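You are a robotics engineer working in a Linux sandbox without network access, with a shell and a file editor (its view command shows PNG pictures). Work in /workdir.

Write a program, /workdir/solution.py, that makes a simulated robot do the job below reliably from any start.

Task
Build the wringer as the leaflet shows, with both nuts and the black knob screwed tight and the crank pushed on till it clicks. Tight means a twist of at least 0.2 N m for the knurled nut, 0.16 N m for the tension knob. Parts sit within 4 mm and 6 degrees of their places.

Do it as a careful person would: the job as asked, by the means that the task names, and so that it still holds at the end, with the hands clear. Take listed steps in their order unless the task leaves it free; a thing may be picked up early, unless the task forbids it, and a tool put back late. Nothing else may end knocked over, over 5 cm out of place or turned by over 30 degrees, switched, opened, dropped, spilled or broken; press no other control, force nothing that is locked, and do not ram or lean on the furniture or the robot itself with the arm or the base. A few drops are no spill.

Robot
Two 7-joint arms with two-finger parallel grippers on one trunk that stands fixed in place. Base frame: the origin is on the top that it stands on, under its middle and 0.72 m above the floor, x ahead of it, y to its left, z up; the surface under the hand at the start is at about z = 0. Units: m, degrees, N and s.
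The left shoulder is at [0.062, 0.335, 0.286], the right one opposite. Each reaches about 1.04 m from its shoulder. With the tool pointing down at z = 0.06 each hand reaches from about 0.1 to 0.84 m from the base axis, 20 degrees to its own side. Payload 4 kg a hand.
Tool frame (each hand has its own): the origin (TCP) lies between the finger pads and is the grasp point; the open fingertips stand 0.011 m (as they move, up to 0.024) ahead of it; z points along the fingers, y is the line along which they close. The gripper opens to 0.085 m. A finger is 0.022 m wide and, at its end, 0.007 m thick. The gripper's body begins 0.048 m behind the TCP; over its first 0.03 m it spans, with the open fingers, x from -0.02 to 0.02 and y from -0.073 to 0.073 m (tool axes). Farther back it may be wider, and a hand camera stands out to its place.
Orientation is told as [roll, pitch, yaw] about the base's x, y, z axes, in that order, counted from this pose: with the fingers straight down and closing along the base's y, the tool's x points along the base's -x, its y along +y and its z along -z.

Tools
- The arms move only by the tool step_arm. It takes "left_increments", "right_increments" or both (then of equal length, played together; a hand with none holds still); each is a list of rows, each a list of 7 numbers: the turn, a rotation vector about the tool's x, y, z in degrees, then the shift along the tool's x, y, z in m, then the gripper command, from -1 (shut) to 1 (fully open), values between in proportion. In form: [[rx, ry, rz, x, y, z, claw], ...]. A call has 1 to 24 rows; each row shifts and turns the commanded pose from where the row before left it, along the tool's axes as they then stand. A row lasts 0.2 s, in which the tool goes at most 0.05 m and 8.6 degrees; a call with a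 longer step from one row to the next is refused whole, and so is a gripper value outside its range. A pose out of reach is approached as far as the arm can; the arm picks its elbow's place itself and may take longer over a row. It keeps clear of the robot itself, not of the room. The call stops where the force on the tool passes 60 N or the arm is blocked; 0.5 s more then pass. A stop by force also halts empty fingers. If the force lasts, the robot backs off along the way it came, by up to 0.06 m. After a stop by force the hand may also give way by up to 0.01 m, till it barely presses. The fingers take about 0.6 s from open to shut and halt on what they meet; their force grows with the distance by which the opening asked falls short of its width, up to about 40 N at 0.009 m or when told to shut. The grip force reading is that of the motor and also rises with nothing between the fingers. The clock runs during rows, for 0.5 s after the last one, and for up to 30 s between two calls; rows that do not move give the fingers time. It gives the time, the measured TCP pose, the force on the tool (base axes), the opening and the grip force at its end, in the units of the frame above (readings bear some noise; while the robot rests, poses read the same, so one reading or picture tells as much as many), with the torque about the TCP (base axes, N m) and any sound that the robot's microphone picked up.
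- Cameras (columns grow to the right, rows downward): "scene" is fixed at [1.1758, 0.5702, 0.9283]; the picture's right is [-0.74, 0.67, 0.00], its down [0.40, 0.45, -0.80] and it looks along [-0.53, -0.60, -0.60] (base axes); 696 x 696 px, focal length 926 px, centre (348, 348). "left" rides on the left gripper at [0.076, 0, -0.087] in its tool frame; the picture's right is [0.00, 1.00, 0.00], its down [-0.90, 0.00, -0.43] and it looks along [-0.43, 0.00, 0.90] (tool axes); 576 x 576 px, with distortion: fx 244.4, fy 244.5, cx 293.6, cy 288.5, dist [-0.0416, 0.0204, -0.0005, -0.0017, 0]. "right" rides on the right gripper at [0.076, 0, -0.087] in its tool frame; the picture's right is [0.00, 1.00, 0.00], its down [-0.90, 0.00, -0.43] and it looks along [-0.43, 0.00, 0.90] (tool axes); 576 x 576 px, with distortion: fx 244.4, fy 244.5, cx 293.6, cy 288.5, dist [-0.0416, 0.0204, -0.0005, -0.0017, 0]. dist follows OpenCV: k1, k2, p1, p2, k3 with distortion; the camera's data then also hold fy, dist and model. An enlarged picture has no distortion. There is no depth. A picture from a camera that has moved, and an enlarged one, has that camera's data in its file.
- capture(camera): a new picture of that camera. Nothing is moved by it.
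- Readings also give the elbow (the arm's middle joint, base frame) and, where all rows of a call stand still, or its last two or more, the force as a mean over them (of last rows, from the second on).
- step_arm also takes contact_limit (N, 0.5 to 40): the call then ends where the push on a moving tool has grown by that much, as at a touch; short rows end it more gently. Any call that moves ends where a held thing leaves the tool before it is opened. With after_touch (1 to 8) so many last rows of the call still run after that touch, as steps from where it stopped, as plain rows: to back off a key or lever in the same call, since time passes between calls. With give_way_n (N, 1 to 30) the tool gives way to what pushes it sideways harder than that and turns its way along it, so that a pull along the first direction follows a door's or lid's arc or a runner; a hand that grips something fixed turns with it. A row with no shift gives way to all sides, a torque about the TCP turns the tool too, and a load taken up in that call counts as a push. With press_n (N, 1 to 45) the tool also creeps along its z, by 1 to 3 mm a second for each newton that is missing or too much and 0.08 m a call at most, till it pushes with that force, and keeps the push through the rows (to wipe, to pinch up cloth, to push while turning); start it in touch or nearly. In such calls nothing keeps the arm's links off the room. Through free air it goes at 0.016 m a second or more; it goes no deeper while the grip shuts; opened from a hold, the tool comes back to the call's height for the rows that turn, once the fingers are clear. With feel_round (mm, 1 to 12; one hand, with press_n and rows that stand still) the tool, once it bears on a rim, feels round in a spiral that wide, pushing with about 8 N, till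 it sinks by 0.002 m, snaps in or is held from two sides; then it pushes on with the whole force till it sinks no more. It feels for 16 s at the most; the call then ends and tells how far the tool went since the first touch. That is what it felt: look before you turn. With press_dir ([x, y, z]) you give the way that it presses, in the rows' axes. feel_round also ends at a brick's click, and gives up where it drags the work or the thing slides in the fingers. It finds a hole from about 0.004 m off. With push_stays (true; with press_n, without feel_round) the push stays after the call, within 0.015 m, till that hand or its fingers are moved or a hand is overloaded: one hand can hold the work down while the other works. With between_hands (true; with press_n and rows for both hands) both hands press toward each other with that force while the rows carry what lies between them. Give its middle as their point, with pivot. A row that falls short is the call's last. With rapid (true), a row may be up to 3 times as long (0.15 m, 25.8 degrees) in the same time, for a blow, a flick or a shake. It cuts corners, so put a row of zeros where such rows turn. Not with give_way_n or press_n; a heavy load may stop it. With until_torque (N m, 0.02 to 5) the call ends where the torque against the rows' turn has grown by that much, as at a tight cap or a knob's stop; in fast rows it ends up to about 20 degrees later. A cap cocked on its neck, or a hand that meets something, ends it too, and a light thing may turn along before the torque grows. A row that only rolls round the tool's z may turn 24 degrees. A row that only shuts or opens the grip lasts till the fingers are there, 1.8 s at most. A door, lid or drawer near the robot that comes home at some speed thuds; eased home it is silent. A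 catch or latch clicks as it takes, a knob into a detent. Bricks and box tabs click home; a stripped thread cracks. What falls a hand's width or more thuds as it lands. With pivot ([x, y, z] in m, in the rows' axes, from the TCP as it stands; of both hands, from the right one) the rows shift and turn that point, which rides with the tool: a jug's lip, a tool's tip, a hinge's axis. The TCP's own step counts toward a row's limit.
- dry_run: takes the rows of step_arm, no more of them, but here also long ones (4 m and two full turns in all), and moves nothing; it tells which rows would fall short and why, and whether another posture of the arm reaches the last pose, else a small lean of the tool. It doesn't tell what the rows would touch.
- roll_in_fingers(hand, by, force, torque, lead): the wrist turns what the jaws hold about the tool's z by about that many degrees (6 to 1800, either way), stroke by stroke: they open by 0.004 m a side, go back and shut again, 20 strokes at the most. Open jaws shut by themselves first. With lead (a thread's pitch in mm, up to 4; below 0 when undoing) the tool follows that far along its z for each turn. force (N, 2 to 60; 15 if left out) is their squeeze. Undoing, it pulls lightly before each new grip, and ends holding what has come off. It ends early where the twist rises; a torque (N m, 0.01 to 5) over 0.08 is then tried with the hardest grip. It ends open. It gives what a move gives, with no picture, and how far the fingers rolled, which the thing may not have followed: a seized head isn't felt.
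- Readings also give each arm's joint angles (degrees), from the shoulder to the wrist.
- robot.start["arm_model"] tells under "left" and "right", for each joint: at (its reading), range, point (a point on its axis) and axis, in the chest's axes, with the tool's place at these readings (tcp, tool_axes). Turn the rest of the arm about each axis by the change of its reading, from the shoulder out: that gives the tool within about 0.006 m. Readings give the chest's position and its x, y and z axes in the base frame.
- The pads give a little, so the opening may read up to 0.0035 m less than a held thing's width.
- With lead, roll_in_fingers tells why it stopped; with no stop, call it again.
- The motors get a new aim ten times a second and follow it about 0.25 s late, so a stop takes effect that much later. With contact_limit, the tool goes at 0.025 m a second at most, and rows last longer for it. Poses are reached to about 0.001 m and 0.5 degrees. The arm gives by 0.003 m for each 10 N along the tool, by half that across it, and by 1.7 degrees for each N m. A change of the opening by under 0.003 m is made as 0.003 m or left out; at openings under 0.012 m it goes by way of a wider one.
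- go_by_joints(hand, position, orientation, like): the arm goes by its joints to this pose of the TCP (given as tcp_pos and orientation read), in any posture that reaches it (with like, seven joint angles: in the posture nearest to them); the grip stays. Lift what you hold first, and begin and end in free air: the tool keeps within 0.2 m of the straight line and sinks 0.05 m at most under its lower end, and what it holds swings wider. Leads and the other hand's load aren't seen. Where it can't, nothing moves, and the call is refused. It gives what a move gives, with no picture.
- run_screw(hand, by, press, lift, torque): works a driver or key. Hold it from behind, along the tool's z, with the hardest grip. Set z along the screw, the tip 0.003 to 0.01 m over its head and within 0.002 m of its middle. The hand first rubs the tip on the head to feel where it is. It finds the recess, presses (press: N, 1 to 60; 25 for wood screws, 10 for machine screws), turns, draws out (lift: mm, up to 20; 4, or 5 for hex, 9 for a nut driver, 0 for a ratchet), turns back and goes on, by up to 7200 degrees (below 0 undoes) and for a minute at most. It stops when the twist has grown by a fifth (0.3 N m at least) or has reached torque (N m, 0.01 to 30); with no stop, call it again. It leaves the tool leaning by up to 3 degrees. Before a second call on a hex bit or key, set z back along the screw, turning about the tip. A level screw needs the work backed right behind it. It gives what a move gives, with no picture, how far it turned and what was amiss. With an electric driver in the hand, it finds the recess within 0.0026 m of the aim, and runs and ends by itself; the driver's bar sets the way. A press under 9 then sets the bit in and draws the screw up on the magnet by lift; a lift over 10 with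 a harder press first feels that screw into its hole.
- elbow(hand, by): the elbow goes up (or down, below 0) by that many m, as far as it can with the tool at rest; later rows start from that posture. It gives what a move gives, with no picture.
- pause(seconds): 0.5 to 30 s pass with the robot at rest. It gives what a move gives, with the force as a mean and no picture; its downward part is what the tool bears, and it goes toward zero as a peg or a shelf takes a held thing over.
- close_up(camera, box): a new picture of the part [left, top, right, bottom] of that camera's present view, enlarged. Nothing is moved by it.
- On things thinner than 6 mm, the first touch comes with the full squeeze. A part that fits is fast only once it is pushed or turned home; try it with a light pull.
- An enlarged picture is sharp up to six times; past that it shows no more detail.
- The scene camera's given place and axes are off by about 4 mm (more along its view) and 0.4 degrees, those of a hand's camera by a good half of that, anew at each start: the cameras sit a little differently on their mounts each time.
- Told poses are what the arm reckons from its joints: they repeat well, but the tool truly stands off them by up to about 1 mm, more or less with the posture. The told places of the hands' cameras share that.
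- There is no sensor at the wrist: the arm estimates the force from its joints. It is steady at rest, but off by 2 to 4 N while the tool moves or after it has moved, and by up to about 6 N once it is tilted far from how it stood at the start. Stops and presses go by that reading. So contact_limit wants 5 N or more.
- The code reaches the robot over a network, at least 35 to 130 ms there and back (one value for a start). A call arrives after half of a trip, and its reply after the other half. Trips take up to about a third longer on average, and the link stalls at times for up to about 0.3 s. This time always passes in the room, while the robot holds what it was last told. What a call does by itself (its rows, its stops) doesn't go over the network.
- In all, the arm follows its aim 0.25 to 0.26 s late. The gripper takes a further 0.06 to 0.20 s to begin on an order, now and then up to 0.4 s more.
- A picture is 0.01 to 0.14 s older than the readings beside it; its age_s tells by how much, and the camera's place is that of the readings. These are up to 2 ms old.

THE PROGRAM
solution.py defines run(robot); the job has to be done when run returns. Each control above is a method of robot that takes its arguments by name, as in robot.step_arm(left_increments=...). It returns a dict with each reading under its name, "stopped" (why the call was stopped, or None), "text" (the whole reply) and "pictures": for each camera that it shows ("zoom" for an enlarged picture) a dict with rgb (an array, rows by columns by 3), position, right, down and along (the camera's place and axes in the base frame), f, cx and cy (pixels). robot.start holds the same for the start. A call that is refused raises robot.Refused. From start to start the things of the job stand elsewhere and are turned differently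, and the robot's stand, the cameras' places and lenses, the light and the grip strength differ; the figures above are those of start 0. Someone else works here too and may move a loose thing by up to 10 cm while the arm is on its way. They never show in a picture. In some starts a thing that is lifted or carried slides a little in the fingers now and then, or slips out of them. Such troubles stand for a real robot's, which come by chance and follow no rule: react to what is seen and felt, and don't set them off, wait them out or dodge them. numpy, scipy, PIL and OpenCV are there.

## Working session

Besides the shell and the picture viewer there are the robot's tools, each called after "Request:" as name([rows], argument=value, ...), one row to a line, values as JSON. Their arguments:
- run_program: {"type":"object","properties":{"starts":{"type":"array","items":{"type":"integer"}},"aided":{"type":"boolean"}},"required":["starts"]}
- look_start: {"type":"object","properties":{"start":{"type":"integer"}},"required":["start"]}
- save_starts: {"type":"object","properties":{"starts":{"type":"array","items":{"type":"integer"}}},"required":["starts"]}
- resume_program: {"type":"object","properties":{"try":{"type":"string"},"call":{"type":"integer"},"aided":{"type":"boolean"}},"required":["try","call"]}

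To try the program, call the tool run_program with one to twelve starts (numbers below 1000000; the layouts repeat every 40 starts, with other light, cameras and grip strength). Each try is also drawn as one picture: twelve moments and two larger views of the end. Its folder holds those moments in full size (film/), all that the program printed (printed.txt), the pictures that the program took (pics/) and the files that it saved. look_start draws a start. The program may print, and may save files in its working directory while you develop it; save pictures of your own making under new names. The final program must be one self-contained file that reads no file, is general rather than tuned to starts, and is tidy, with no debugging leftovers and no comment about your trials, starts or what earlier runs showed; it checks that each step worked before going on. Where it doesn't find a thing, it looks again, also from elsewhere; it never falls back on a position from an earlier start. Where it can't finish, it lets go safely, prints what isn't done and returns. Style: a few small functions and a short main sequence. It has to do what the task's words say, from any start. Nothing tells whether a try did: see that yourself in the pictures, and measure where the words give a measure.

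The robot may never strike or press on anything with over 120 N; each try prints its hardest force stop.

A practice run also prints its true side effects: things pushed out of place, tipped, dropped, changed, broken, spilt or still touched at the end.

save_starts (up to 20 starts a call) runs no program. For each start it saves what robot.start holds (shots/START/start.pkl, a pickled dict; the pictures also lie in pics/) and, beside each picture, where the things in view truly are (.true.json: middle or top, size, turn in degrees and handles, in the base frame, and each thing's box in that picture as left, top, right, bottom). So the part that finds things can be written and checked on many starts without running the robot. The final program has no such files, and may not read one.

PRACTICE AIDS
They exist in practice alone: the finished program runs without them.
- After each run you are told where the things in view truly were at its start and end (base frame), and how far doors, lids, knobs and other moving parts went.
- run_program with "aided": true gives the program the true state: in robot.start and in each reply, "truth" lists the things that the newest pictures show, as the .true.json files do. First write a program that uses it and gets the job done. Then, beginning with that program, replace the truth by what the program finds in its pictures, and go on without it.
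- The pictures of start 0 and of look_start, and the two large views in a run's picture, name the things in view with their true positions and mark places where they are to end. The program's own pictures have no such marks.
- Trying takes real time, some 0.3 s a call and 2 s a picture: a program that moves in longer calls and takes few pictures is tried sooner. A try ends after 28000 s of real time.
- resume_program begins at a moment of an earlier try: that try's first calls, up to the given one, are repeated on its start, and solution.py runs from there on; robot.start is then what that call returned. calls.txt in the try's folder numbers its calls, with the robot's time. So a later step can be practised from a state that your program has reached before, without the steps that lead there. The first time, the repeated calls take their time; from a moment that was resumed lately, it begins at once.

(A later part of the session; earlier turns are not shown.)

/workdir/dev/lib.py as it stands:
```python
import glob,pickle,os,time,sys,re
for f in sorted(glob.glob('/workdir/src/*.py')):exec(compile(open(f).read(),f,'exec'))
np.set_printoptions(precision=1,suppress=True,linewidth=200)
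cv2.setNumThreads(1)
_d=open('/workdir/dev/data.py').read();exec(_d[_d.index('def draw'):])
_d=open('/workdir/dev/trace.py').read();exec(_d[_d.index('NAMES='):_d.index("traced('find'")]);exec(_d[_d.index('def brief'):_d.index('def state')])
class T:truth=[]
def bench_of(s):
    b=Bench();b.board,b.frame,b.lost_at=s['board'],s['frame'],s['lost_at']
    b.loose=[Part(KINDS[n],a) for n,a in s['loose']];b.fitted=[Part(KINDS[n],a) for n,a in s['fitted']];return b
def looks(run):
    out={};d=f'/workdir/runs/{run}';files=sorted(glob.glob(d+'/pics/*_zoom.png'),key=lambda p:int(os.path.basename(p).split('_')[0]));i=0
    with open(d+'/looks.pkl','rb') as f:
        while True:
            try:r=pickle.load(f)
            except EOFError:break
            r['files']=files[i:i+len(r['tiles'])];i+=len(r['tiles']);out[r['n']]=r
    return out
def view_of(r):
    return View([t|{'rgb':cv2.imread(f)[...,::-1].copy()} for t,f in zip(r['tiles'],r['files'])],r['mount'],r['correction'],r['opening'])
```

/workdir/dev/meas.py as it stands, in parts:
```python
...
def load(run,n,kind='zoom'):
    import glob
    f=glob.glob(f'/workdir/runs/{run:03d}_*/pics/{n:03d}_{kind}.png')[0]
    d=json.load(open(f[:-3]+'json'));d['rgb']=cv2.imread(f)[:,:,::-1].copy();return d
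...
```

```bash
cd /workdir && grep -v '^   \[\|^   look' runs/017_start7/log.txt | awk '/== STEP 10/{f=1} f' | cut -c1-260; echo; awk '/== STEP 10/{f=1} f' runs/017_start7/log.txt | grep 'roll_\|press_n\|HEARD\|STOP' | cut -c1-420
```

```text
== STEP 10 bridge call 294 wall 692 cpu 27
  choose (0.1s) bridge cost 0.3 seats True w 60 open 77 lean 0/0 part [ 434.6 -715.3   17.9] [ -0.   -0.  -90.1] goal [  0.   0. 199.] [0. 0. 0.]
    shaken 0.85->0.85/60
  inspect (0.5s) [ 435.1 -715.2   17.8] [ -0.    0.  -90.1] err[ 0.1 -0.2  0.8] tilt 0.0/0
  choose (0.0s) bridge cost 0.3 seats True w 60 open 77 lean 0/0 part [ 435.1 -715.2   17.8] [ -0.    0.  -90.1] goal [  0.   0. 199.] [0. 0. 0.]
  close_on (0.0s) 
  take (0.0s) held-vs-plan [-0.5  0.   0.4] [-0.1 -0.   0.2]
    shaken 0.81->0.81/19
  track_frame (0.1s) 0.00/1 [ 349.9 -330.3    0. ] [ 0.   0.  -0.1]
  sight (0.2s) held change (tool axes) [ 0.  -0.1 -0. ] [-0.5 -0.   0.1] seated [ 350.2 -309.8  218.5] [-179.4   -0.    90.1]
  slide_in (0.0s) SHORT 1.0 off [-1.   0.3  1. ]
  seen_seated (0.2s) bridge 0.88/28 vs seat [-0.5  0.4  0.8] [-0.1 -0.   0.1] released [-0.9  0.3  1. ] [-0.  -0.2  0.1]
== STEP 11 nut call 323 wall 747 cpu 28
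  choose (1.6s) nut cost 0.0 seats True w 27 open 44 lean 0/0 part [571.7  43.2  10. ] [ -0.   -0.  -93.2] goal [  23. -125.  219.] [  0.   0. 165.]
    shaken 0.91->0.91/42
  inspect (0.1s) [572.1  43.5   8.4] [-0. -0. 72.] err[ 0.1 -0.5 -1.1] tilt 0.0/0
  choose (0.0s) nut cost 0.0 seats True w 27 open 44 lean 0/0 part [572.1  43.5   8.4] [-0. -0. 72.] goal [  23. -125.  219.] [  0.   0. 165.]
  close_on (0.0s) 
  take (0.0s) held-vs-plan [-0.4 -0.1  0.4] [-0.1 -0.3  0. ]
  recover (0.0s) 
  choose (1.4s) nut cost 3.2 seats True w 27 open 44 lean 3/15 part [582.  108.6   1. ] [ -0.6 -17.4 -85.5] goal [  23. -125.  219.] [  0.   0. -15.]
    shaken 0.84->0.84/39
  inspect (0.1s) [581.5 108.9   2.1] [ -0.9 -18.3 -86.4] err[-0.5 -0.7  0.2] tilt 18.3/13
  choose (0.8s) nut cost 2.0 seats True w 27 open 44 lean 12/10 part [581.5 108.9   2.1] [ -0.9 -18.3 -86.4] goal [  23. -125.  219.] [  0.   0. -15.]
  close_on (0.0s) 
  take (0.0s) held-vs-plan [0.5 0.1 0.3] [ 0.1 -0.3 -0.2]
    shaken 0.86->0.86/17
  track_frame (0.0s) 0.63/19 [ 350.6 -330.1   -0.1] [ 0.  -0.  -0.3]
  sight (0.1s) held change (tool axes) [0.6 0.  0.3] [0.9 5.6 0.3] seated [ 370.8 -454.2  249.3] [179.   -4.8 -15.3]
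    shaken 0.86->0.86/17
  track_frame (0.0s) 0.63/21 [ 351.  -330.1   -0.1] [ 0.   0.  -0.5]
  sight (0.1s) held change (tool axes) [ 0.1 -0.  -0.2] [0.6 0.4 0.3] seated [ 371.  -454.1  249.1] [178.4  -4.3 -15.1]
  slide_in (0.0s) SHORT 0.1 off [0.  0.2 0.1]
  seen_seated (0.0s) nut 0.87/22 vs seat [ 0.8 -0.5  0.3] [ -1.   -3.3 -16.3] released [-0.1  0.2  0.1] [ -0.1   0.3 -14.7]
  close_on (0.0s) 
  screw_down (0.4s) 
== STEP 12 nut call 364 wall 1328 cpu 33
  find (1.2s) nut 0.66/39 [ 542.6 -231.2    8.3] [ -0.    0.  -47.7] err[-0.4 -0.2 -1.2] tilt 0.0/0
  look_for (1.5s) 
  choose (0.0s) nut cost 0.0 seats True w 27 open 44 lean 0/0 part [ 542.6 -231.2    8.3] [ -0.    0.  -47.7] goal [-23. 125. 219.] [   0.    0. -150.]
    shaken 0.88->0.88/42
  inspect (0.1s) [ 542.9 -230.8    9.2] [ -0.    0.  116.5] err[-0.1  0.2 -0.3] tilt 0.0/0
  choose (0.0s) nut cost 0.0 seats True w 27 open 44 lean 0/0 part [ 542.9 -230.8    9.2] [ -0.    0.  116.5] goal [-23. 125. 219.] [   0.    0. -150.]
  close_on (0.0s) 
  take (0.0s) held-vs-plan [-0.6  0.1  0.4] [ 0.2 -0.5  0.1]
    shaken 0.85->0.85/21
  track_frame (0.0s) 0.56/11 [ 349.4 -330.    -0.1] [ 0.   0.  -0.3]
  sight (0.1s) held change (tool axes) [-0.4 -0.   0.7] [-0.2  3.   0.1] seated [ 329.  -203.8  249.9] [-180.     2.5   29.9]
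  slide_in (0.0s) SHORT -0.2 off [-0.3 -0.2 -0.2]
  seen_seated (0.0s) nut 0.83/22 vs seat [ 0.3  0.1 -1.1] [   0.2    3.2 -151.4] released [-0.3 -0.2 -0.2] [   0.1   -0.  -150.1]
  close_on (0.0s) 
  screw_down (0.3s) 
== STEP 13 knob call 405 wall 1825 cpu 35
  choose (0.0s) knob cost 0.0 seats True w 35 open 52 lean 0/0 part [503.2  -5.7  12.5] [  -0.     0.  -150.2] goal [ -0.    0.  196.5] [  0.   0. -90.]
    shaken 0.70->0.76/55
  inspect (0.6s) [502.3  -5.8  12.7] [   0.2   -1.1 -150.2] err[-0.3 -0.5 -0.3] tilt 1.2/0
  choose (0.0s) knob cost 0.0 seats True w 35 open 52 lean 1/0 part [502.3  -5.8  12.7] [   0.2   -1.1 -150.2] goal [ -0.    0.  196.5] [  0.   0. -90.]
  close_on (0.0s) 
  take (0.0s) held-vs-plan [0.  0.2 0.6] [0.2 0.  0. ]
    shaken 0.64->0.64/31
  track_frame (0.0s) 0.67/19 [ 350.1 -330.4    0.1] [ 0.   0.  -0.1]
  sight (0.2s) held change (tool axes) [-1.7 -0.1  1.8] [ 0.   0.3 -0. ] seated [ 352.  -330.3  255.3] [179.8   0.3  -0.1]
  slide_in (0.0s) SHORT -2.0 off [-3.5  0.6 -2. ]
  seen_seated (0.0s) knob 0.75/32 vs seat [-1.5 -0.  -1.7] [  0.4  -0.1 -90.3] released [-2.6 -0.1 -2. ] [  0.9  -0.7 -90. ]
  close_on (0.0s) 
  screw_down (0.3s) 
== STEP 14 feed board call 437 wall 2245 cpu 36
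  choose (0.2s) feed board cost 4.1 seats True w 46.7 open 63.7 lean 10/26 part [ 434.7 -623.2   16.6] [ 0.   0.  89.9] goal [ 62.  -0. 107.] [-0. 16. -0.]
    shaken 0.82->0.82/54
  inspect (0.4s) [ 435.1 -623.1   16. ] [ 0.  -0.  89.9] err[ 0.1 -0.1 -1. ] tilt 0.0/0
  choose (0.2s) feed board cost 5.2 seats True w 46.7 open 63.7 lean 10/26 part [ 435.1 -623.1   16. ] [ 0.  -0.  89.9] goal [ 62.  -0. 107.] [-0. 16. -0.]
  close_on (0.0s) 
  take (0.0s) held-vs-plan [-0.4  0.1  0.5] [ 0.2 -0.1 -0. ]
    shaken 0.82->0.82/18
  track_frame (0.0s) 0.56/13 [ 348.6 -330.5   -0.3] [-0.   0.  -0.2]
  sight (0.2s) held change (tool axes) [-0.3  0.1 -1.1] [ 0.6 -0.1 -0.1] seated [ 419.  -349.5  125. ] [153.2  -0.2 -90.2]
  slide_in (0.0s) SHORT 1.7 off [ 0.7 -0.2  1.7]
  seen_seated (0.2s) feed board 0.89/27 vs seat [ 0.4 -0.4 -0.2] [ 0.  -0.4  0.1] released [ 0.7 -0.2  7.7] [ 0.1 15.9  0.2]
== STEP 15 crank call 467 wall 2287 cpu 37
  choose (0.1s) crank cost 4.2 seats True w 21 open 38 lean 25/25 part [311.3 -85.4  78.3] [0.  0.  0.5] goal [  0. 142.  94.] [0. 0. 0.]
    shaken 0.83->0.83/55
  inspect (0.1s) [311.5 -84.7  78.2] [0.  0.  0.4] err[ 0.2  0.  -0.1] tilt 0.0/90
  choose (0.0s) crank cost 4.2 seats True w 21 open 38 lean 25/25 part [311.5 -84.7  78.2] [0.  0.  0.4] goal [  0. 142.  94.] [0. 0. 0.]
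  close_on (0.0s) 
  take (0.0s) held-vs-plan [0.6 0.1 0.7] [-0.1 -0.2  0.5]
    shaken 0.78->0.78/29
  track_frame (0.0s) 0.64/18 [ 349.2 -329.9    0.6] [ 0.  -0.  -0.4]
  tip_offset (0.0s) 0.71/11 [ 0.2  0.  -0.3]
  sight (0.2s) held change (tool axes) [ 0.3 -0.5  0.4] [ 1.7 -1.2 -0.4] seated [ 349.7 -170.2  108.2] [178.5  23.6  89.8]
  slide_in (0.0s) SHORT 1.5 off [ 0.2  1.5 -0.1]
  seen_seated (0.2s) crank 0.77/31 vs seat [ 0.3  0.8 -0.5] [-0.3 -0.1 -0.5] released [ 0.4  1.5 -0.4] [ 0.1 -0.1  0.1]
  close_on (0.0s) 
  click_crank (0.2s) 
END wall 2430 cpu 38

   [316] 466.3 step_ r {'right_increments': 12, 'contact_limit': 8} p[ 349.2 -309.5  219.5] o[-0.4, 0.0, -89.8] F[-2.6, -1.0, -3.4] w60.0 j7 86.0 STOP stopped in row 12 (right hand): the force on the tool changed by as much as was asked; the  
   [333] 489.9 step_ r [24] p[ 475.7 -197.6  279.5] o[-0.2, 0.3, -171.0] F[-0.9, 0.6, -0.8] w0.0 j7 -5.5 STOP stopped in row 11 (right hand): the held thing left the tool; the commanded pose is now th HEARD thud 
   [349] 519.1 step_ r {'right_increments': 5, 'contact_limit': 8} p[ 371.  -453.9  249.2] o[1.7, 4.0, 165.2] F[-0.3, 1.2, -0.7] w26.4 j7 8.4 STOP stopped in row 5 (right hand): the force on the tool changed by as much as was asked; the   
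   [358] 596.5 roll_ r {'by': 1800, 'lead': 1, 'torque': 0.32} p[ 372.8 -454.8  245.6] o[0.0, 0.4, -74.9] F[-0.7, 0.3, -1.1] w40.4 j7 -175.3   fingers rolled: 950.0 | strokes: 6
   [359] 655.7 roll_ r {'by': 1800, 'lead': 1, 'torque': 0.32} p[ 372.9 -455.2  243.2] o[0.5, 0.2, -75.4] F[-0.5, 0.2, -1.0] w40.4 j7 -175.2   fingers rolled: 720.0 | strokes: 5
   [360] 708.6 roll_ r {'by': 1800, 'lead': 1, 'torque': 0.32} p[ 372.6 -454.8  242.2] o[-0.5, -0.3, 19.2] F[0.2, 0.5, -1.9] w40.4 j7 -110.9 STOP the twist at the wrist rose to the torque asked for  fingers rolled: 502.0 | strokes: 5
   [361] 720.2 roll_ r {'by': 1800, 'lead': 1, 'torque': 0.32} p[ 372.6 -454.9  242. ] o[-0.3, -0.4, 7.5] F[-1.3, 0.4, -1.8] w40.0 j7 -119.2 STOP the twist at the wrist rose to the torque asked for  fingers rolled: 2.0 | strokes: 2
   [390] 763.0 step_ r {'right_increments': 5, 'contact_limit': 8} p[ 328.7 -204.   249.7] o[0.1, -2.5, -150.2] F[-1.4, 2.1, -0.4] w26.8 j7 7.3 STOP stopped in row 5 (right hand): the force on the tool changed by as much as was asked; the   
   [399] 835.6 roll_ r {'by': 1800, 'lead': 1, 'torque': 0.32} p[ 327.2 -205.   245.8] o[0.4, -0.5, 49.5] F[-1.4, 0.4, -1.1] w40.4 j7 -154.2   fingers rolled: 880.0 | strokes: 6
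   [400] 895.1 roll_ r {'by': 1800, 'lead': 1, 'torque': 0.32} p[ 326.8 -205.4  244.5] o[0.5, -0.6, 49.6] F[-0.6, 1.2, 0.6] w40.4 j7 -154.3   fingers rolled: 720.0 | strokes: 5
   [401] 958.5 roll_ r {'by': 1800, 'lead': 1, 'torque': 0.32} p[ 327.2 -205.3  241.7] o[-1.0, -0.1, -119.1] F[0.4, 2.0, -1.9] w40.0 j7 36.1 STOP the twist at the wrist rose to the torque asked for  fingers rolled: 578.0 | strokes: 6
   [402] 970.2 roll_ r {'by': 1800, 'lead': 1, 'torque': 0.32} p[ 327.2 -205.2  241.6] o[-0.6, -0.1, -127.7] F[0.1, 0.6, -0.2] w39.2 j7 27.1 STOP the twist at the wrist rose to the torque asked for  fingers rolled: 8.0 | strokes: 2
   [421] 996.2 step_ r {'right_increments': 9, 'contact_limit': 8} p[ 351.7 -329.6  270. ] o[0.2, -0.6, 179.8] F[-0.8, 1.6, -0.4] w34.8 j7 -0.2 STOP stopped in row 6 (right hand): the force on the tool changed by as much as was asked; the   
   [422] 1002.8 step_ r {'right_increments': 4, 'press_n': 12, 'feel_round': 3} p[ 348.5 -329.7  253.3] o[0.9, 0.6, 179.9] F[-1.0, 1.4, -0.5] w34.8 j7 -1.2 STOP stopped in row 4 (right hand): it sank and bears again, or is held from two sides; the com  the right tool went since the first touch: [-0.003, -0.0001, -0.0165]
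   [431] 1078.1 roll_ r {'by': 1800, 'lead': 1.25, 'torque': 0.32} p[ 349.5 -329.9  249.1] o[0.4, -0.1, 29.6] F[-0.7, 2.0, -3.2] w51.2 j7 -149.4   fingers rolled: 870.0 | strokes: 6
   [432] 1138.7 roll_ r {'by': 1800, 'lead': 1.25, 'torque': 0.32} p[ 348.5 -330.7  246.8] o[0.4, 0.0, 29.7] F[-1.0, 2.1, -2.7] w51.2 j7 -149.3   fingers rolled: 720.0 | strokes: 5
   [433] 1203.5 roll_ r {'by': 1800, 'lead': 1.25, 'torque': 0.32} p[ 349.6 -330.3  246.1] o[-0.2, 0.3, -179.2] F[-0.8, 1.5, -1.3] w51.2 j7 1.3 STOP the twist at the wrist rose to the torque asked for  fingers rolled: 553.0 | strokes: 6
   [434] 1215.7 roll_ r {'by': 1800, 'lead': 1.25, 'torque': 0.32} p[ 349.7 -330.3  246.2] o[-0.1, 0.4, 174.9] F[-1.5, 1.1, -2.6] w51.2 j7 -4.8 STOP the twist at the wrist rose to the torque asked for  fingers rolled: 2.0 | strokes: 2
   [460] 1244.7 step_ r {'right_increments': 6, 'contact_limit': 8} p[ 419.7 -349.7  126.7] o[26.7, 0.1, 89.9] F[-1.2, 1.6, 0.6] w46.4 j7 -72.8 STOP stopped in row 6 (right hand): the force on the tool changed by as much as was asked; the   
   [498] 1302.9 step_ l {'left_increments': 7, 'contact_limit': 8} p[ 350.  -136.2  100.2] o[0.2, 55.1, 89.9] F[1.4, -0.1, 2.1] w0.0 j7 169.8 STOP stopped in row 7 (left hand): the force on the tool changed by as much as was asked; the c  
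   [499] 1305.1 step_ l {'left_increments': 8, 'press_n': 15} p[ 350.7 -138.4   99.7] o[0.5, 54.8, 90.3] F[-0.8, 14.1, 4.2] w0.0 j7 169.2   
   [500] 1307.3 step_ l {'left_increments': 8, 'press_n': 25} p[ 350.8 -140.3  100.2] o[0.6, 54.6, 90.6] F[-1.8, 24.7, 7.6] w0.0 j7 168.6  HEARD snap 
```

```bash
cd /workdir && awk '/== STEP 13/{f=1} f' runs/017_start2/log.txt | cut -c1-330
```

```text
== STEP 13 knob call 389 wall 1956 cpu 31
  choose (0.9s) knob cost 21.0 seats True w 38 open 55 lean 46/45 part [608.8 -79.5  26.6] [121.4  87.3 -89.3] goal [  0.    0.  196.5] [  0.   0. -45.]
   [390] 960.2 step_ r [24] p[ 455.5 -105.3  217.2] o[16.3, 17.0, -167.9] F[-0.8, 1.8, -1.5] w70.0 j7 -26.5   
   [391] 965.5 step_ r [24] p[532.2  40.8 108.2] o[-3.2, -46.4, -28.9] F[-0.7, 2.4, -1.2] w70.0 j7 66.5   
   look #68 inspect f=1326 calls 392..
   [393] 967.7 step_ r [7] p[522.9 -26.4  86.4] o[-3.5, -46.0, -28.0] F[-0.2, 3.0, -1.5] w70.0 j7 59.6   
   look #69 inspect f=1251 calls 394..
    shaken 0.20->0.20/46
  find (2.0s) knob 0.65/57 [603.  -46.6  26. ] [-96.1 -75.   73.3] err[ 0.7  0.3 -0.6] tilt 91.6/90
  inspect (2.4s) [603.  -46.6  26. ] [-96.1 -75.   73.3] err[ 0.7  0.3 -0.6] tilt 91.6/90
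  choose (0.9s) knob cost 27.5 seats False w 7 open 24 lean 15/0 part [603.  -46.6  26. ] [-96.1 -75.   73.3] goal [171.6 229.9  26.8] [ 115.8  -90.  -115.6]
   [395] 976.5 step_ r [24] p[582.6 -21.  108.6] o[17.6, 0.4, -164.6] F[0.0, 1.9, 0.6] w24.4 j7 -13.6   
   [396] 978.9 step_ r [9] p[598.7 -19.7 111.9] o[15.0, 1.7, 157.5] F[0.7, 1.0, 2.1] w24.4 j7 -46.1   
   [397] 981.7 step_ r {'right_increments': 6, 'contact_limit': 8} p[595.4 -33.6  56.4] o[15.0, 1.7, 157.5] F[1.0, 0.3, 1.1] w24.4 j7 -44.1   
   [398] 983.1 step_ r {'right_increments': 4, 'contact_limit': 8} p[594.5 -38.2  44.3] o[14.9, 1.2, 157.5] F[0.7, -0.1, 1.0] w24.4 j7 -43.5   
   [399] 984.2 step_ r [1] p[594.6 -38.1  44.4] o[14.9, 1.3, 157.5] F[0.7, 0.1, 0.9] w7.6 j7 -43.5   
  close_on (0.0s) 
   [400] 985.4 step_ r [3] p[594.3 -37.8  69.5] o[14.9, 1.3, 157.5] F[0.9, 0.1, -0.6] w7.6 j7 -43.6   
  take (0.0s) held-vs-plan [-0.5 -0.  -0.3] [-0.   0.3  0.1]
   [401] 988.2 step_ r [11] p[ 560.6 -151.9   67. ] o[-0.3, -0.2, -179.9] F[-0.1, 0.4, 1.1] w7.6 j7 -0.8   
   look #70 sight f=902 calls 402..
    shaken 0.72->0.72/16
  track_frame (0.3s) 0.33/2 [ 394.8 -371.8    0.2] [0. 0. 0.]
  sight (0.4s) held change (tool axes) [-4.2  0.1  4.5] [ -0.1 -11.2  -0.1] seated [ 555.1 -141.8   53.5] [-179.8  -10.9    0.2]
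   [406] 990.0 step_ r {'right_increments': 2, 'contact_limit': 8} p[ 555.8 -141.2   76.4] o[-0.1, 11.1, -180.0] F[-0.4, 1.1, -0.8] w7.6 j7 -2.5   
   look #71 sight f=550 calls 407..
    shaken 0.82->0.82/15
  track_frame (0.0s) 0.00/1 [ 394.8 -371.8    0.2] [0. 0. 0.]
  sight (0.1s) held change (tool axes) [-1.7  0.1  1.8] [-0.  -7.   0.1] seated [ 552.8 -141.8   57. ] [-179.8  -17.9    0.2]
   [408] 991.3 step_ r {'right_increments': 2, 'contact_limit': 8} p[ 552.  -141.7   62.9] o[-0.1, 17.7, -179.9] F[-0.3, 1.1, 0.4] w7.6 j7 -1.6   
   [409] 992.4 step_ r {'right_increments': 3, 'contact_limit': 8} p[ 553.3 -141.6   53.7] o[0.2, 18.1, -179.3] F[-0.2, 1.3, 0.8] w7.6 j7 -1.1   
  slide_in (0.0s) SHORT -3.3 off [ 0.5  0.2 -3.3]
   [410] 993.9 step_ r [1] p[ 553.3 -141.8   54.1] o[-0.3, 18.3, -179.5] F[0.4, 1.7, 0.1] w14.8 j7 -0.6   
   [411] 996.1 step_ r {'right_increments': 5, 'contact_limit': 15} p[ 540.4 -141.9   93. ] o[-0.3, 18.4, -179.5] F[0.5, 1.2, -0.2] w14.8 j7 -3.0   
   [412] 996.8 step_ r [1] p[ 540.5 -142.   118. ] o[-0.4, 18.4, -179.5] F[0.1, 1.0, -0.7] w14.8 j7 -4.6   
  choose (0.1s) knob cost 11.2 seats True w 38 open 55 lean 45/45 part [ 566.8 -141.7   23.7] [-117.1  -89.6  117.6] goal [ -0.   -0.  196.5] [   0.    0. -150.]
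   [413] 999.8 step_ r [11] p[441.7 -81.9 108.9] o[1.0, 45.0, -178.8] F[-0.8, 2.8, -2.0] w70.4 j7 -34.9   
   [414] 1002.1 elbow r [0.3] p[441.9 -82.  109. ] o[0.9, 44.9, -178.9] F[-1.5, 3.3, -1.7] w70.4 j7 4.8   right hand out of reach, approached as far as the arm can: row 1
   look #72 inspect f=1209 calls 415..
   [416] 1007.0 step_ r [14] p[ 465.6 -142.6   85.7] o[0.2, 45.1, -179.4] F[-0.3, 3.1, -1.2] w70.4 j7 -1.4   
   look #73 inspect f=1082 calls 417..
    shaken 0.26->0.58/73
  find (1.0s) knob 0.58/73 [ 572.6 -146.7   25.1] [ 89.  -74.7 -91.2] err[-0.4 -0.8 -0.8] tilt 89.7/90
  inspect (2.3s) [ 572.6 -146.7   25.1] [ 89.  -74.7 -91.2] err[-0.4 -0.8 -0.8] tilt 89.7/90
  choose (0.3s) knob cost 15.1 seats True w 35 open 52 lean 47/45 part [ 572.6 -146.7   25.1] [ 89.  -74.7 -91.2] goal [ -0.   -0.  196.5] [  0.   0. 120.]
   [418] 1013.5 step_ r [13] p[ 473.9 -127.    85.4] o[20.5, 43.2, -167.7] F[-1.3, 1.9, -1.2] w52.4 j7 31.5   
   [419] 1016.3 step_ r {'right_increments': 6, 'contact_limit': 8} p[ 513.2 -139.5   46.2] o[20.1, 42.8, -167.9] F[-1.9, 2.5, -1.2] w52.4 j7 22.2   
   [420] 1017.7 step_ r {'right_increments': 4, 'contact_limit': 8} p[ 522.2 -141.6   38.3] o[20.0, 42.9, -168.0] F[-1.8, 2.7, 0.0] w52.4 j7 20.9   
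   [421] 1018.7 step_ r [1] p[ 521.8 -141.2   38.4] o[20.5, 42.5, -167.7] F[-1.6, 2.8, -0.6] w34.8 j7 22.1   
  close_on (0.0s) 
   [422] 1019.8 step_ r [3] p[ 520.9 -141.    63.3] o[20.4, 42.4, -167.7] F[0.1, 3.3, -1.0] w34.8 j7 27.9   
  take (0.0s) held-vs-plan [-0.4 -0.1  0.5] [0.1 0.3 0.3]
   [423] 1025.8 step_ r [24] p[ 414.  -346.5  307.1] o[5.4, -38.3, -154.1] F[0.6, 0.5, 1.4] w34.8 j7 174.8   
   [424] 1026.6 step_ r [5] p[ 412.8 -348.8  306.1] o[4.6, -39.1, -153.7] F[0.8, 0.1, 2.0] w34.8 j7 175.4   right hand out of reach, approached as far as the arm can: row 1 (row 1: joint 6, 7 at its end (1 is at the shoulder); short by 0.008 m and 3.0 degrees)
   [425] 1032.0 step_ r [24] p[ 400.2 -358.7  297.5] o[2.8, -41.6, -152.1] F[1.2, 0.5, 1.5] w34.8 j7 176.1   
   [426] 1033.5 step_ r [5] p[ 401.1 -359.3  276.9] o[2.4, -41.9, -151.8] F[1.2, 0.1, 0.9] w34.8 j7 175.3   
   [427] 1034.3 step_ r [24] p[ 399.9 -358.3  296.2] o[3.0, -41.7, -152.2] F[0.9, -0.3, 2.1] w34.8 j7 175.7   right hand out of reach, approached as far as the arm can: row 1 (row 1: joint 6, 7 at its end (1 is at the shoulder); short by 0.011 m and 0.0 degrees)
   [428] 1035.9 step_ r [5] p[ 401.6 -359.4  276.2] o[2.4, -42.0, -151.8] F[1.6, 0.0, 1.7] w34.8 j7 175.2   
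   [429] 1036.7 step_ r [21] p[ 400.9 -359.1  295.6] o[3.0, -41.8, -152.3] F[0.6, -0.1, 2.2] w34.8 j7 175.7   right hand out of reach, approached as far as the arm can: row 1 (row 1: joint 6, 7 at its end (1 is at the shoulder); short by 0.012 m and 0.0 degrees)
   [430] 1037.5 step_ r [21] p[ 400.  -357.9  297. ] o[3.0, -41.7, -152.2] F[0.6, 0.3, 1.9] w34.8 j7 175.6   right hand out of reach, approached as far as the arm can: row 1 (row 1: joint 6, 7 at its end (1 is at the shoulder); short by 0.009 m and 0.0 degrees)
   [431] 1038.3 step_ r [21] p[ 399.7 -358.3  299.1] o[3.0, -41.7, -152.2] F[0.5, 0.3, 2.1] w34.8 j7 175.8   right hand out of reach, approached as far as the arm can: row 1 (row 1: joint 6, 7 at its end (1 is at the shoulder); short by 0.008 m and 0.0 degrees)
  recover MISHAP: the right arm fell short
   [432] 1040.0 step_ l [6] p[300.8 519.8 350.2] o[0.2, -0.1, 179.7] F[0.3, -0.7, 0.3] w85.2 j7 38.8   
   [433] 1040.8 step_ r [14] p[ 398.1 -357.6  301.8] o[3.2, -41.0, -152.4] F[0.9, 0.4, 1.6] w34.8 j7 175.7   right hand out of reach, approached as far as the arm can: row 1 (row 1: joint 6, 7 at its end (1 is at the shoulder); short by 0.006 m and 0.0 degrees)
   [434] 1044.2 step_ r [14] p[ 480.7 -450.5  399.7] o[0.1, -0.2, 179.9] F[-0.2, -1.0, 0.9] w34.8 j7 169.3   
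   [435] 1045.4 elbow r [0.3] p[ 480.6 -450.5  399.7] o[0.1, -0.2, 179.9] F[-0.8, -1.1, 1.0] w34.8 j7 174.8   right hand out of reach, approached as far as the arm can: row 1
END wall 2045 cpu 38
```

```bash
cd /workdir && ls runs/017_start2; tail -30 runs/017_start2/calls.txt | cut -c1-200; python3 -c "
import pickle
s=pickle.load(open('shots/0/start.pkl','rb'))
m=s['arm_model']['right']
print(m.keys() if isinstance(m,dict) else len(m))
for j in m['joints']: print(j)
"; cat dev/t_plan.py; cat runs/017_start2/printed.txt
```

```text
calls.txt
film.png
log.txt
looks.pkl
printed.txt
solution.py
state0.pkl
state1.pkl
state10.pkl
state11.pkl
state12.pkl
state13.pkl
state2.pkl
state3.pkl
state4.pkl
state5.pkl
state6.pkl
state7.pkl
state8.pkl
state9.pkl
406 990.0 s step_arm
407 990.1 s close_up
408 991.3 s step_arm
409 992.4 s step_arm
410 993.9 s step_arm
411 996.1 s step_arm
412 996.8 s step_arm
413 999.8 s step_arm
414 1002.1 s elbow
415 1002.2 s close_up
416 1007.0 s step_arm
417 1007.1 s close_up
418 1013.5 s step_arm
419 1016.3 s step_arm
420 1017.7 s step_arm
421 1018.7 s step_arm
422 1019.8 s step_arm
423 1025.8 s step_arm
424 1026.6 s step_arm
425 1032.0 s step_arm
426 1033.5 s step_arm
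427 1034.3 s step_arm
428 1035.9 s step_arm
429 1036.7 s step_arm
430 1037.5 s step_arm
431 1038.3 s step_arm
432 1040.0 s step_arm
433 1040.8 s step_arm
434 1044.2 s step_arm
435 1045.4 s elbow
dict_keys(['at', 'range', 'point', 'axis', 'slides', 'tcp', 'tool_axes'])
exec(open('/workdir/dev/lib.py').read())
def one(d):
    b=bench_of(pickle.load(open(d+'/bench.pkl','rb')));out=d.split('_')[-1]+':';t0=time.time()
    for step in LEAFLET:
        for seat in step.seats:
            for n in range(3):
                t=time.time();p=min((plan_step(b,step,seat,q,-1) for q in b.loose if q.kind is step.kind),key=lambda p:p.cost);t=time.time()-t
                if p.cost==np.inf:out+=f' **{step.kind.name} NONE';q=[q for q in b.loose if q.kind is step.kind][0];b.loose.remove(q);b.fitted.append(Part(step.kind,seat));break
                out+=f" {'' if p.seats else 'RELAY-'}{step.kind.name[:5]} {p.cost:.1f}({lean(p.tool):.0f}/{lean(b.frame@p.goal@p.grip.at):.0f})"+(f'[{t:.0f}s]' if t>2 else '')
                if p.seats:b.loose.remove(p.part);b.fitted.append(Part(step.kind,seat));break
                p.part.at=b.frame@p.goal
    print(out,f'{time.time()-t0:.0f}s',flush=True)
import multiprocessing as mp
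mp.Pool(2).map(one,sorted(sum((glob.glob(f'/workdir/runs/{a}') for a in sys.argv[1:]),[])),1)
the fingers did not close on the part; trying again
the buffer is no longer where it was; trying again
the right arm fell short; trying again
Stopped: the right arm fell short. Not done: knob, feed board, crank.Traceback (most recent call last):
  File "<string>", line 6, in <module>
    for j in m['joints']: print(j)
             ~^^^^^^^^^^
KeyError: 'joints'
```

```bash
cd /workdir && python3 -c "
import pickle
s=pickle.load(open('shots/0/start.pkl','rb'))
m=s['arm_model']['right']
for k,v in m.items(): print(k,v)
print(s['text'][-1500:])
"; grep -n 'fingers did not\|MISHAP' -B14 runs/017_start2/log.txt | head -80 | cut -c1-260
```

```text
at [117.01, -30.35, 71.4, 99.49, 28.65, 90.9, 132.18]
range [[-175.0, 175.0], [-126.0, 126.0], [-175.0, 175.0], [2.0, 145.0], [-175.0, 175.0], [-117.0, 117.0], [-175.0, 175.0]]
point [[0.06, -0.33, -0.1283], [0.0648, -0.3276, 0.0], [0.1187, -0.4194, 0.1816], [0.1628, -0.5104, 0.3662], [0.2987, -0.3523, 0.3727], [0.3697, -0.2737, 0.3745], [0.3697, -0.2735, 0.207]]
axis [[0.0, 0.0, 1.0], [-0.8909, -0.4542, 0.0], [-0.2295, 0.4502, -0.8629], [-0.6556, 0.5838, 0.4789], [-0.6717, -0.7406, -0.0167], [-0.7407, 0.6718, -0.0005], [-0.001, -0.0004, 1.0]]
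slides [False, False, False, False, False, False, False]
tcp [0.3699, -0.2735, 0.065]
tool_axes [[-1.0, 0.0004, -0.001], [0.0004, 1.0, 0.0004], [0.001, 0.0004, -1.0]]
time: 0.0
left_tcp_pos: [0.5429, 0.0297, 0.2834]
left_orientation: [0.0, 0.0, 0.0]
left_force: [0.0, 0.0, 0.0]
left_ft_torque: [0.0, 0.0, 0.0]
left_grip_width: 0.0851
left_gripper_force: 0.2
left_joint angles: [21.7, 39.3, -22.3, 57.0, 14.0, 86.0, 139.6]
left_elbow: [0.3079, 0.237, 0.613]
right_tcp_pos: [0.3698, -0.2735, 0.3507]
right_orientation: [0.0, -0.1, 0.0]
right_force: [0.0, 0.0, 0.0]
right_ft_torque: [0.0, 0.0, 0.0]
right_grip_width: 0.0851
right_gripper_force: 0.0
right_joint angles: [117.0, -30.4, 71.4, 99.5, 28.6, 90.9, 132.2]
right_elbow: [0.1631, -0.51, 0.6522]
chest position: [-0.0, 0.0, 0.2857]
chest axes: [[1.0, -0.0002, 0.0], [0.0002, 1.0, 0.0], [0.0, 0.0, 1.0]]
251-  choose (0.3s) buffer cost 0.0 seats True w 22 open 39 lean 0/0 part [ 475.2 -110.3    9.5] [ -0.  -0. -20.] goal [   0. -125.  163.] [0. 0. 0.]
252-   [211] 319.5 step_ r [13] p[ 503.6 -162.5  141.7] o[-0.1, -0.4, -149.7] F[0.4, 0.9, 1.4] w53.6 j7 17.5   
253-   look #36 inspect f=1392 calls 212..
254-   [213] 322.5 step_ r [12] p[ 475.6 -110.4  108. ] o[0.2, 0.3, -150.3] F[-0.2, -0.5, 1.6] w53.6 j7 10.2   
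255-   look #37 inspect f=1229 calls 214..
256-    shaken 0.94->0.94/44
257-  inspect (0.1s) [ 475.3 -109.9    8.5] [  0.    0.  143.7] err[-0.7 -0.9 -0.5] tilt 0.0/0
258-  choose (0.2s) buffer cost 0.1 seats True w 22 open 39 lean 0/0 part [ 475.3 -109.9    8.5] [  0.    0.  143.7] goal [   0. -125.  163.] [0. 0. 0.]
259-   [215] 324.1 step_ r [1] p[ 476.  -109.2  106.6] o[-0.2, 0.0, -156.0] F[-0.4, -0.8, 1.2] w38.8 j7 5.9   
260-   [216] 327.0 step_ r {'right_increments': 6, 'contact_limit': 8} p[ 474.7 -110.5   48.9] o[0.1, -0.4, -156.6] F[0.7, 1.4, 0.4] w38.8 j7 6.4   
261-   [217] 328.3 step_ r {'right_increments': 4, 'contact_limit': 8} p[ 474.8 -110.4   36.8] o[0.2, 0.2, -156.0] F[0.7, 0.2, 0.8] w38.8 j7 7.0   
262-   [218] 329.5 step_ r [1] p[ 475.2 -110.    37.1] o[0.2, 0.2, -156.0] F[0.4, 0.2, 0.3] w0.0 j7 7.0   
263-   [219] 330.7 step_ r [1] p[ 475.2 -110.    37.1] o[0.2, 0.2, -156.0] F[0.4, 0.3, 0.1] w36.8 j7 7.0   
264-   [220] 331.6 step_ r [2] p[ 475.1 -109.9   77.4] o[0.2, 0.3, -156.0] F[0.7, -0.1, 1.5] w36.8 j7 5.8   
265:  close_on MISHAP: the fingers did not close on the part
266:  take MISHAP: the fingers did not close on the part
267-  recover (0.0s) 
268-  choose (0.4s) buffer cost 0.1 seats True w 22 open 39 lean 0/0 part [ 475.3 -109.9    8.5] [  0.    0.  143.7] goal [   0. -125.  163.] [0. 0. 0.]
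269-   [221] 335.5 step_ r [13] p[ 498.7 -165.2  141.1] o[-0.2, 0.0, -156.5] F[1.4, 1.3, 1.2] w54.0 j7 12.8   
270-   look #38 inspect f=1408 calls 222..
271-   [223] 338.9 step_ r [14] p[ 475.7 -110.6  106.9] o[-0.2, 0.0, -156.5] F[0.4, 0.2, 2.0] w54.0 j7 6.5   
272-   look #39 inspect f=1262 calls 224..
273-    shaken 0.00->0.00/36
274-  find (0.7s) buffer 0.30/6 [388.8 -85.9   8.3] [-13.7  35.2 -16.5] err[-161.4   69.6   -2.4] tilt 37.5/0
275:  inspect MISHAP: the buffer is no longer where it was
--
538-   [420] 1017.7 step_ r {'right_increments': 4, 'contact_limit': 8} p[ 522.2 -141.6   38.3] o[20.0, 42.9, -168.0] F[-1.8, 2.7, 0.0] w52.4 j7 20.9   
539-   [421] 1018.7 step_ r [1] p[ 521.8 -141.2   38.4] o[20.5, 42.5, -167.7] F[-1.6, 2.8, -0.6] w34.8 j7 22.1   
540-  close_on (0.0s) 
541-   [422] 1019.8 step_ r [3] p[ 520.9 -141.    63.3] o[20.4, 42.4, -167.7] F[0.1, 3.3, -1.0] w34.8 j7 27.9   
542-  take (0.0s) held-vs-plan [-0.4 -0.1  0.5] [0.1 0.3 0.3]
543-   [423] 1025.8 step_ r [24] p[ 414.  -346.5  307.1] o[5.4, -38.3, -154.1] F[0.6, 0.5, 1.4] w34.8 j7 174.8   
544-   [424] 1026.6 step_ r [5] p[ 412.8 -348.8  306.1] o[4.6, -39.1, -153.7] F[0.8, 0.1, 2.0] w34.8 j7 175.4   right hand out of reach, approached as far as the arm can: row 1 (row 1: joint 6, 7 at its end (1 is at the shoulder); short by 0.008 m and 3.0 degr
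545-   [425] 1032.0 step_ r [24] p[ 400.2 -358.7  297.5] o[2.8, -41.6, -152.1] F[1.2, 0.5, 1.5] w34.8 j7 176.1   
546-   [426] 1033.5 step_ r [5] p[ 401.1 -359.3  276.9] o[2.4, -41.9, -151.8] F[1.2, 0.1, 0.9] w34.8 j7 175.3   
547-   [427] 1034.3 step_ r [24] p[ 399.9 -358.3  296.2] o[3.0, -41.7, -152.2] F[0.9, -0.3, 2.1] w34.8 j7 175.7   right hand out of reach, approached as far as the arm can: row 1 (row 1: joint 6, 7 at its end (1 is at the shoulder); short by 0.011 m and 0.0 de
548-   [428] 1035.9 step_ r [5] p[ 401.6 -359.4  276.2] o[2.4, -42.0, -151.8] F[1.6, 0.0, 1.7] w34.8 j7 175.2   
549-   [429] 1036.7 step_ r [21] p[ 400.9 -359.1  295.6] o[3.0, -41.8, -152.3] F[0.6, -0.1, 2.2] w34.8 j7 175.7   right hand out of reach, approached as far as the arm can: row 1 (row 1: joint 6, 7 at its end (1 is at the shoulder); short by 0.012 m and 0.0 de
550-   [430] 1037.5 step_ r [21] p[ 400.  -357.9  297. ] o[3.0, -41.7, -152.2] F[0.6, 0.3, 1.9] w34.8 j7 175.6   right hand out of reach, approached as far as the arm can: row 1 (row 1: joint 6, 7 at its end (1 is at the shoulder); short by 0.009 m and 0.0 deg
551-   [431] 1038.3 step_ r [21] p[ 399.7 -358.3  299.1] o[3.0, -41.7, -152.2] F[0.5, 0.3, 2.1] w34.8 j7 175.8   right hand out of reach, approached as far as the arm can: row 1 (row 1: joint 6, 7 at its end (1 is at the shoulder); short by 0.008 m and 0.0 deg
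552:  recover MISHAP: the right arm fell short
```

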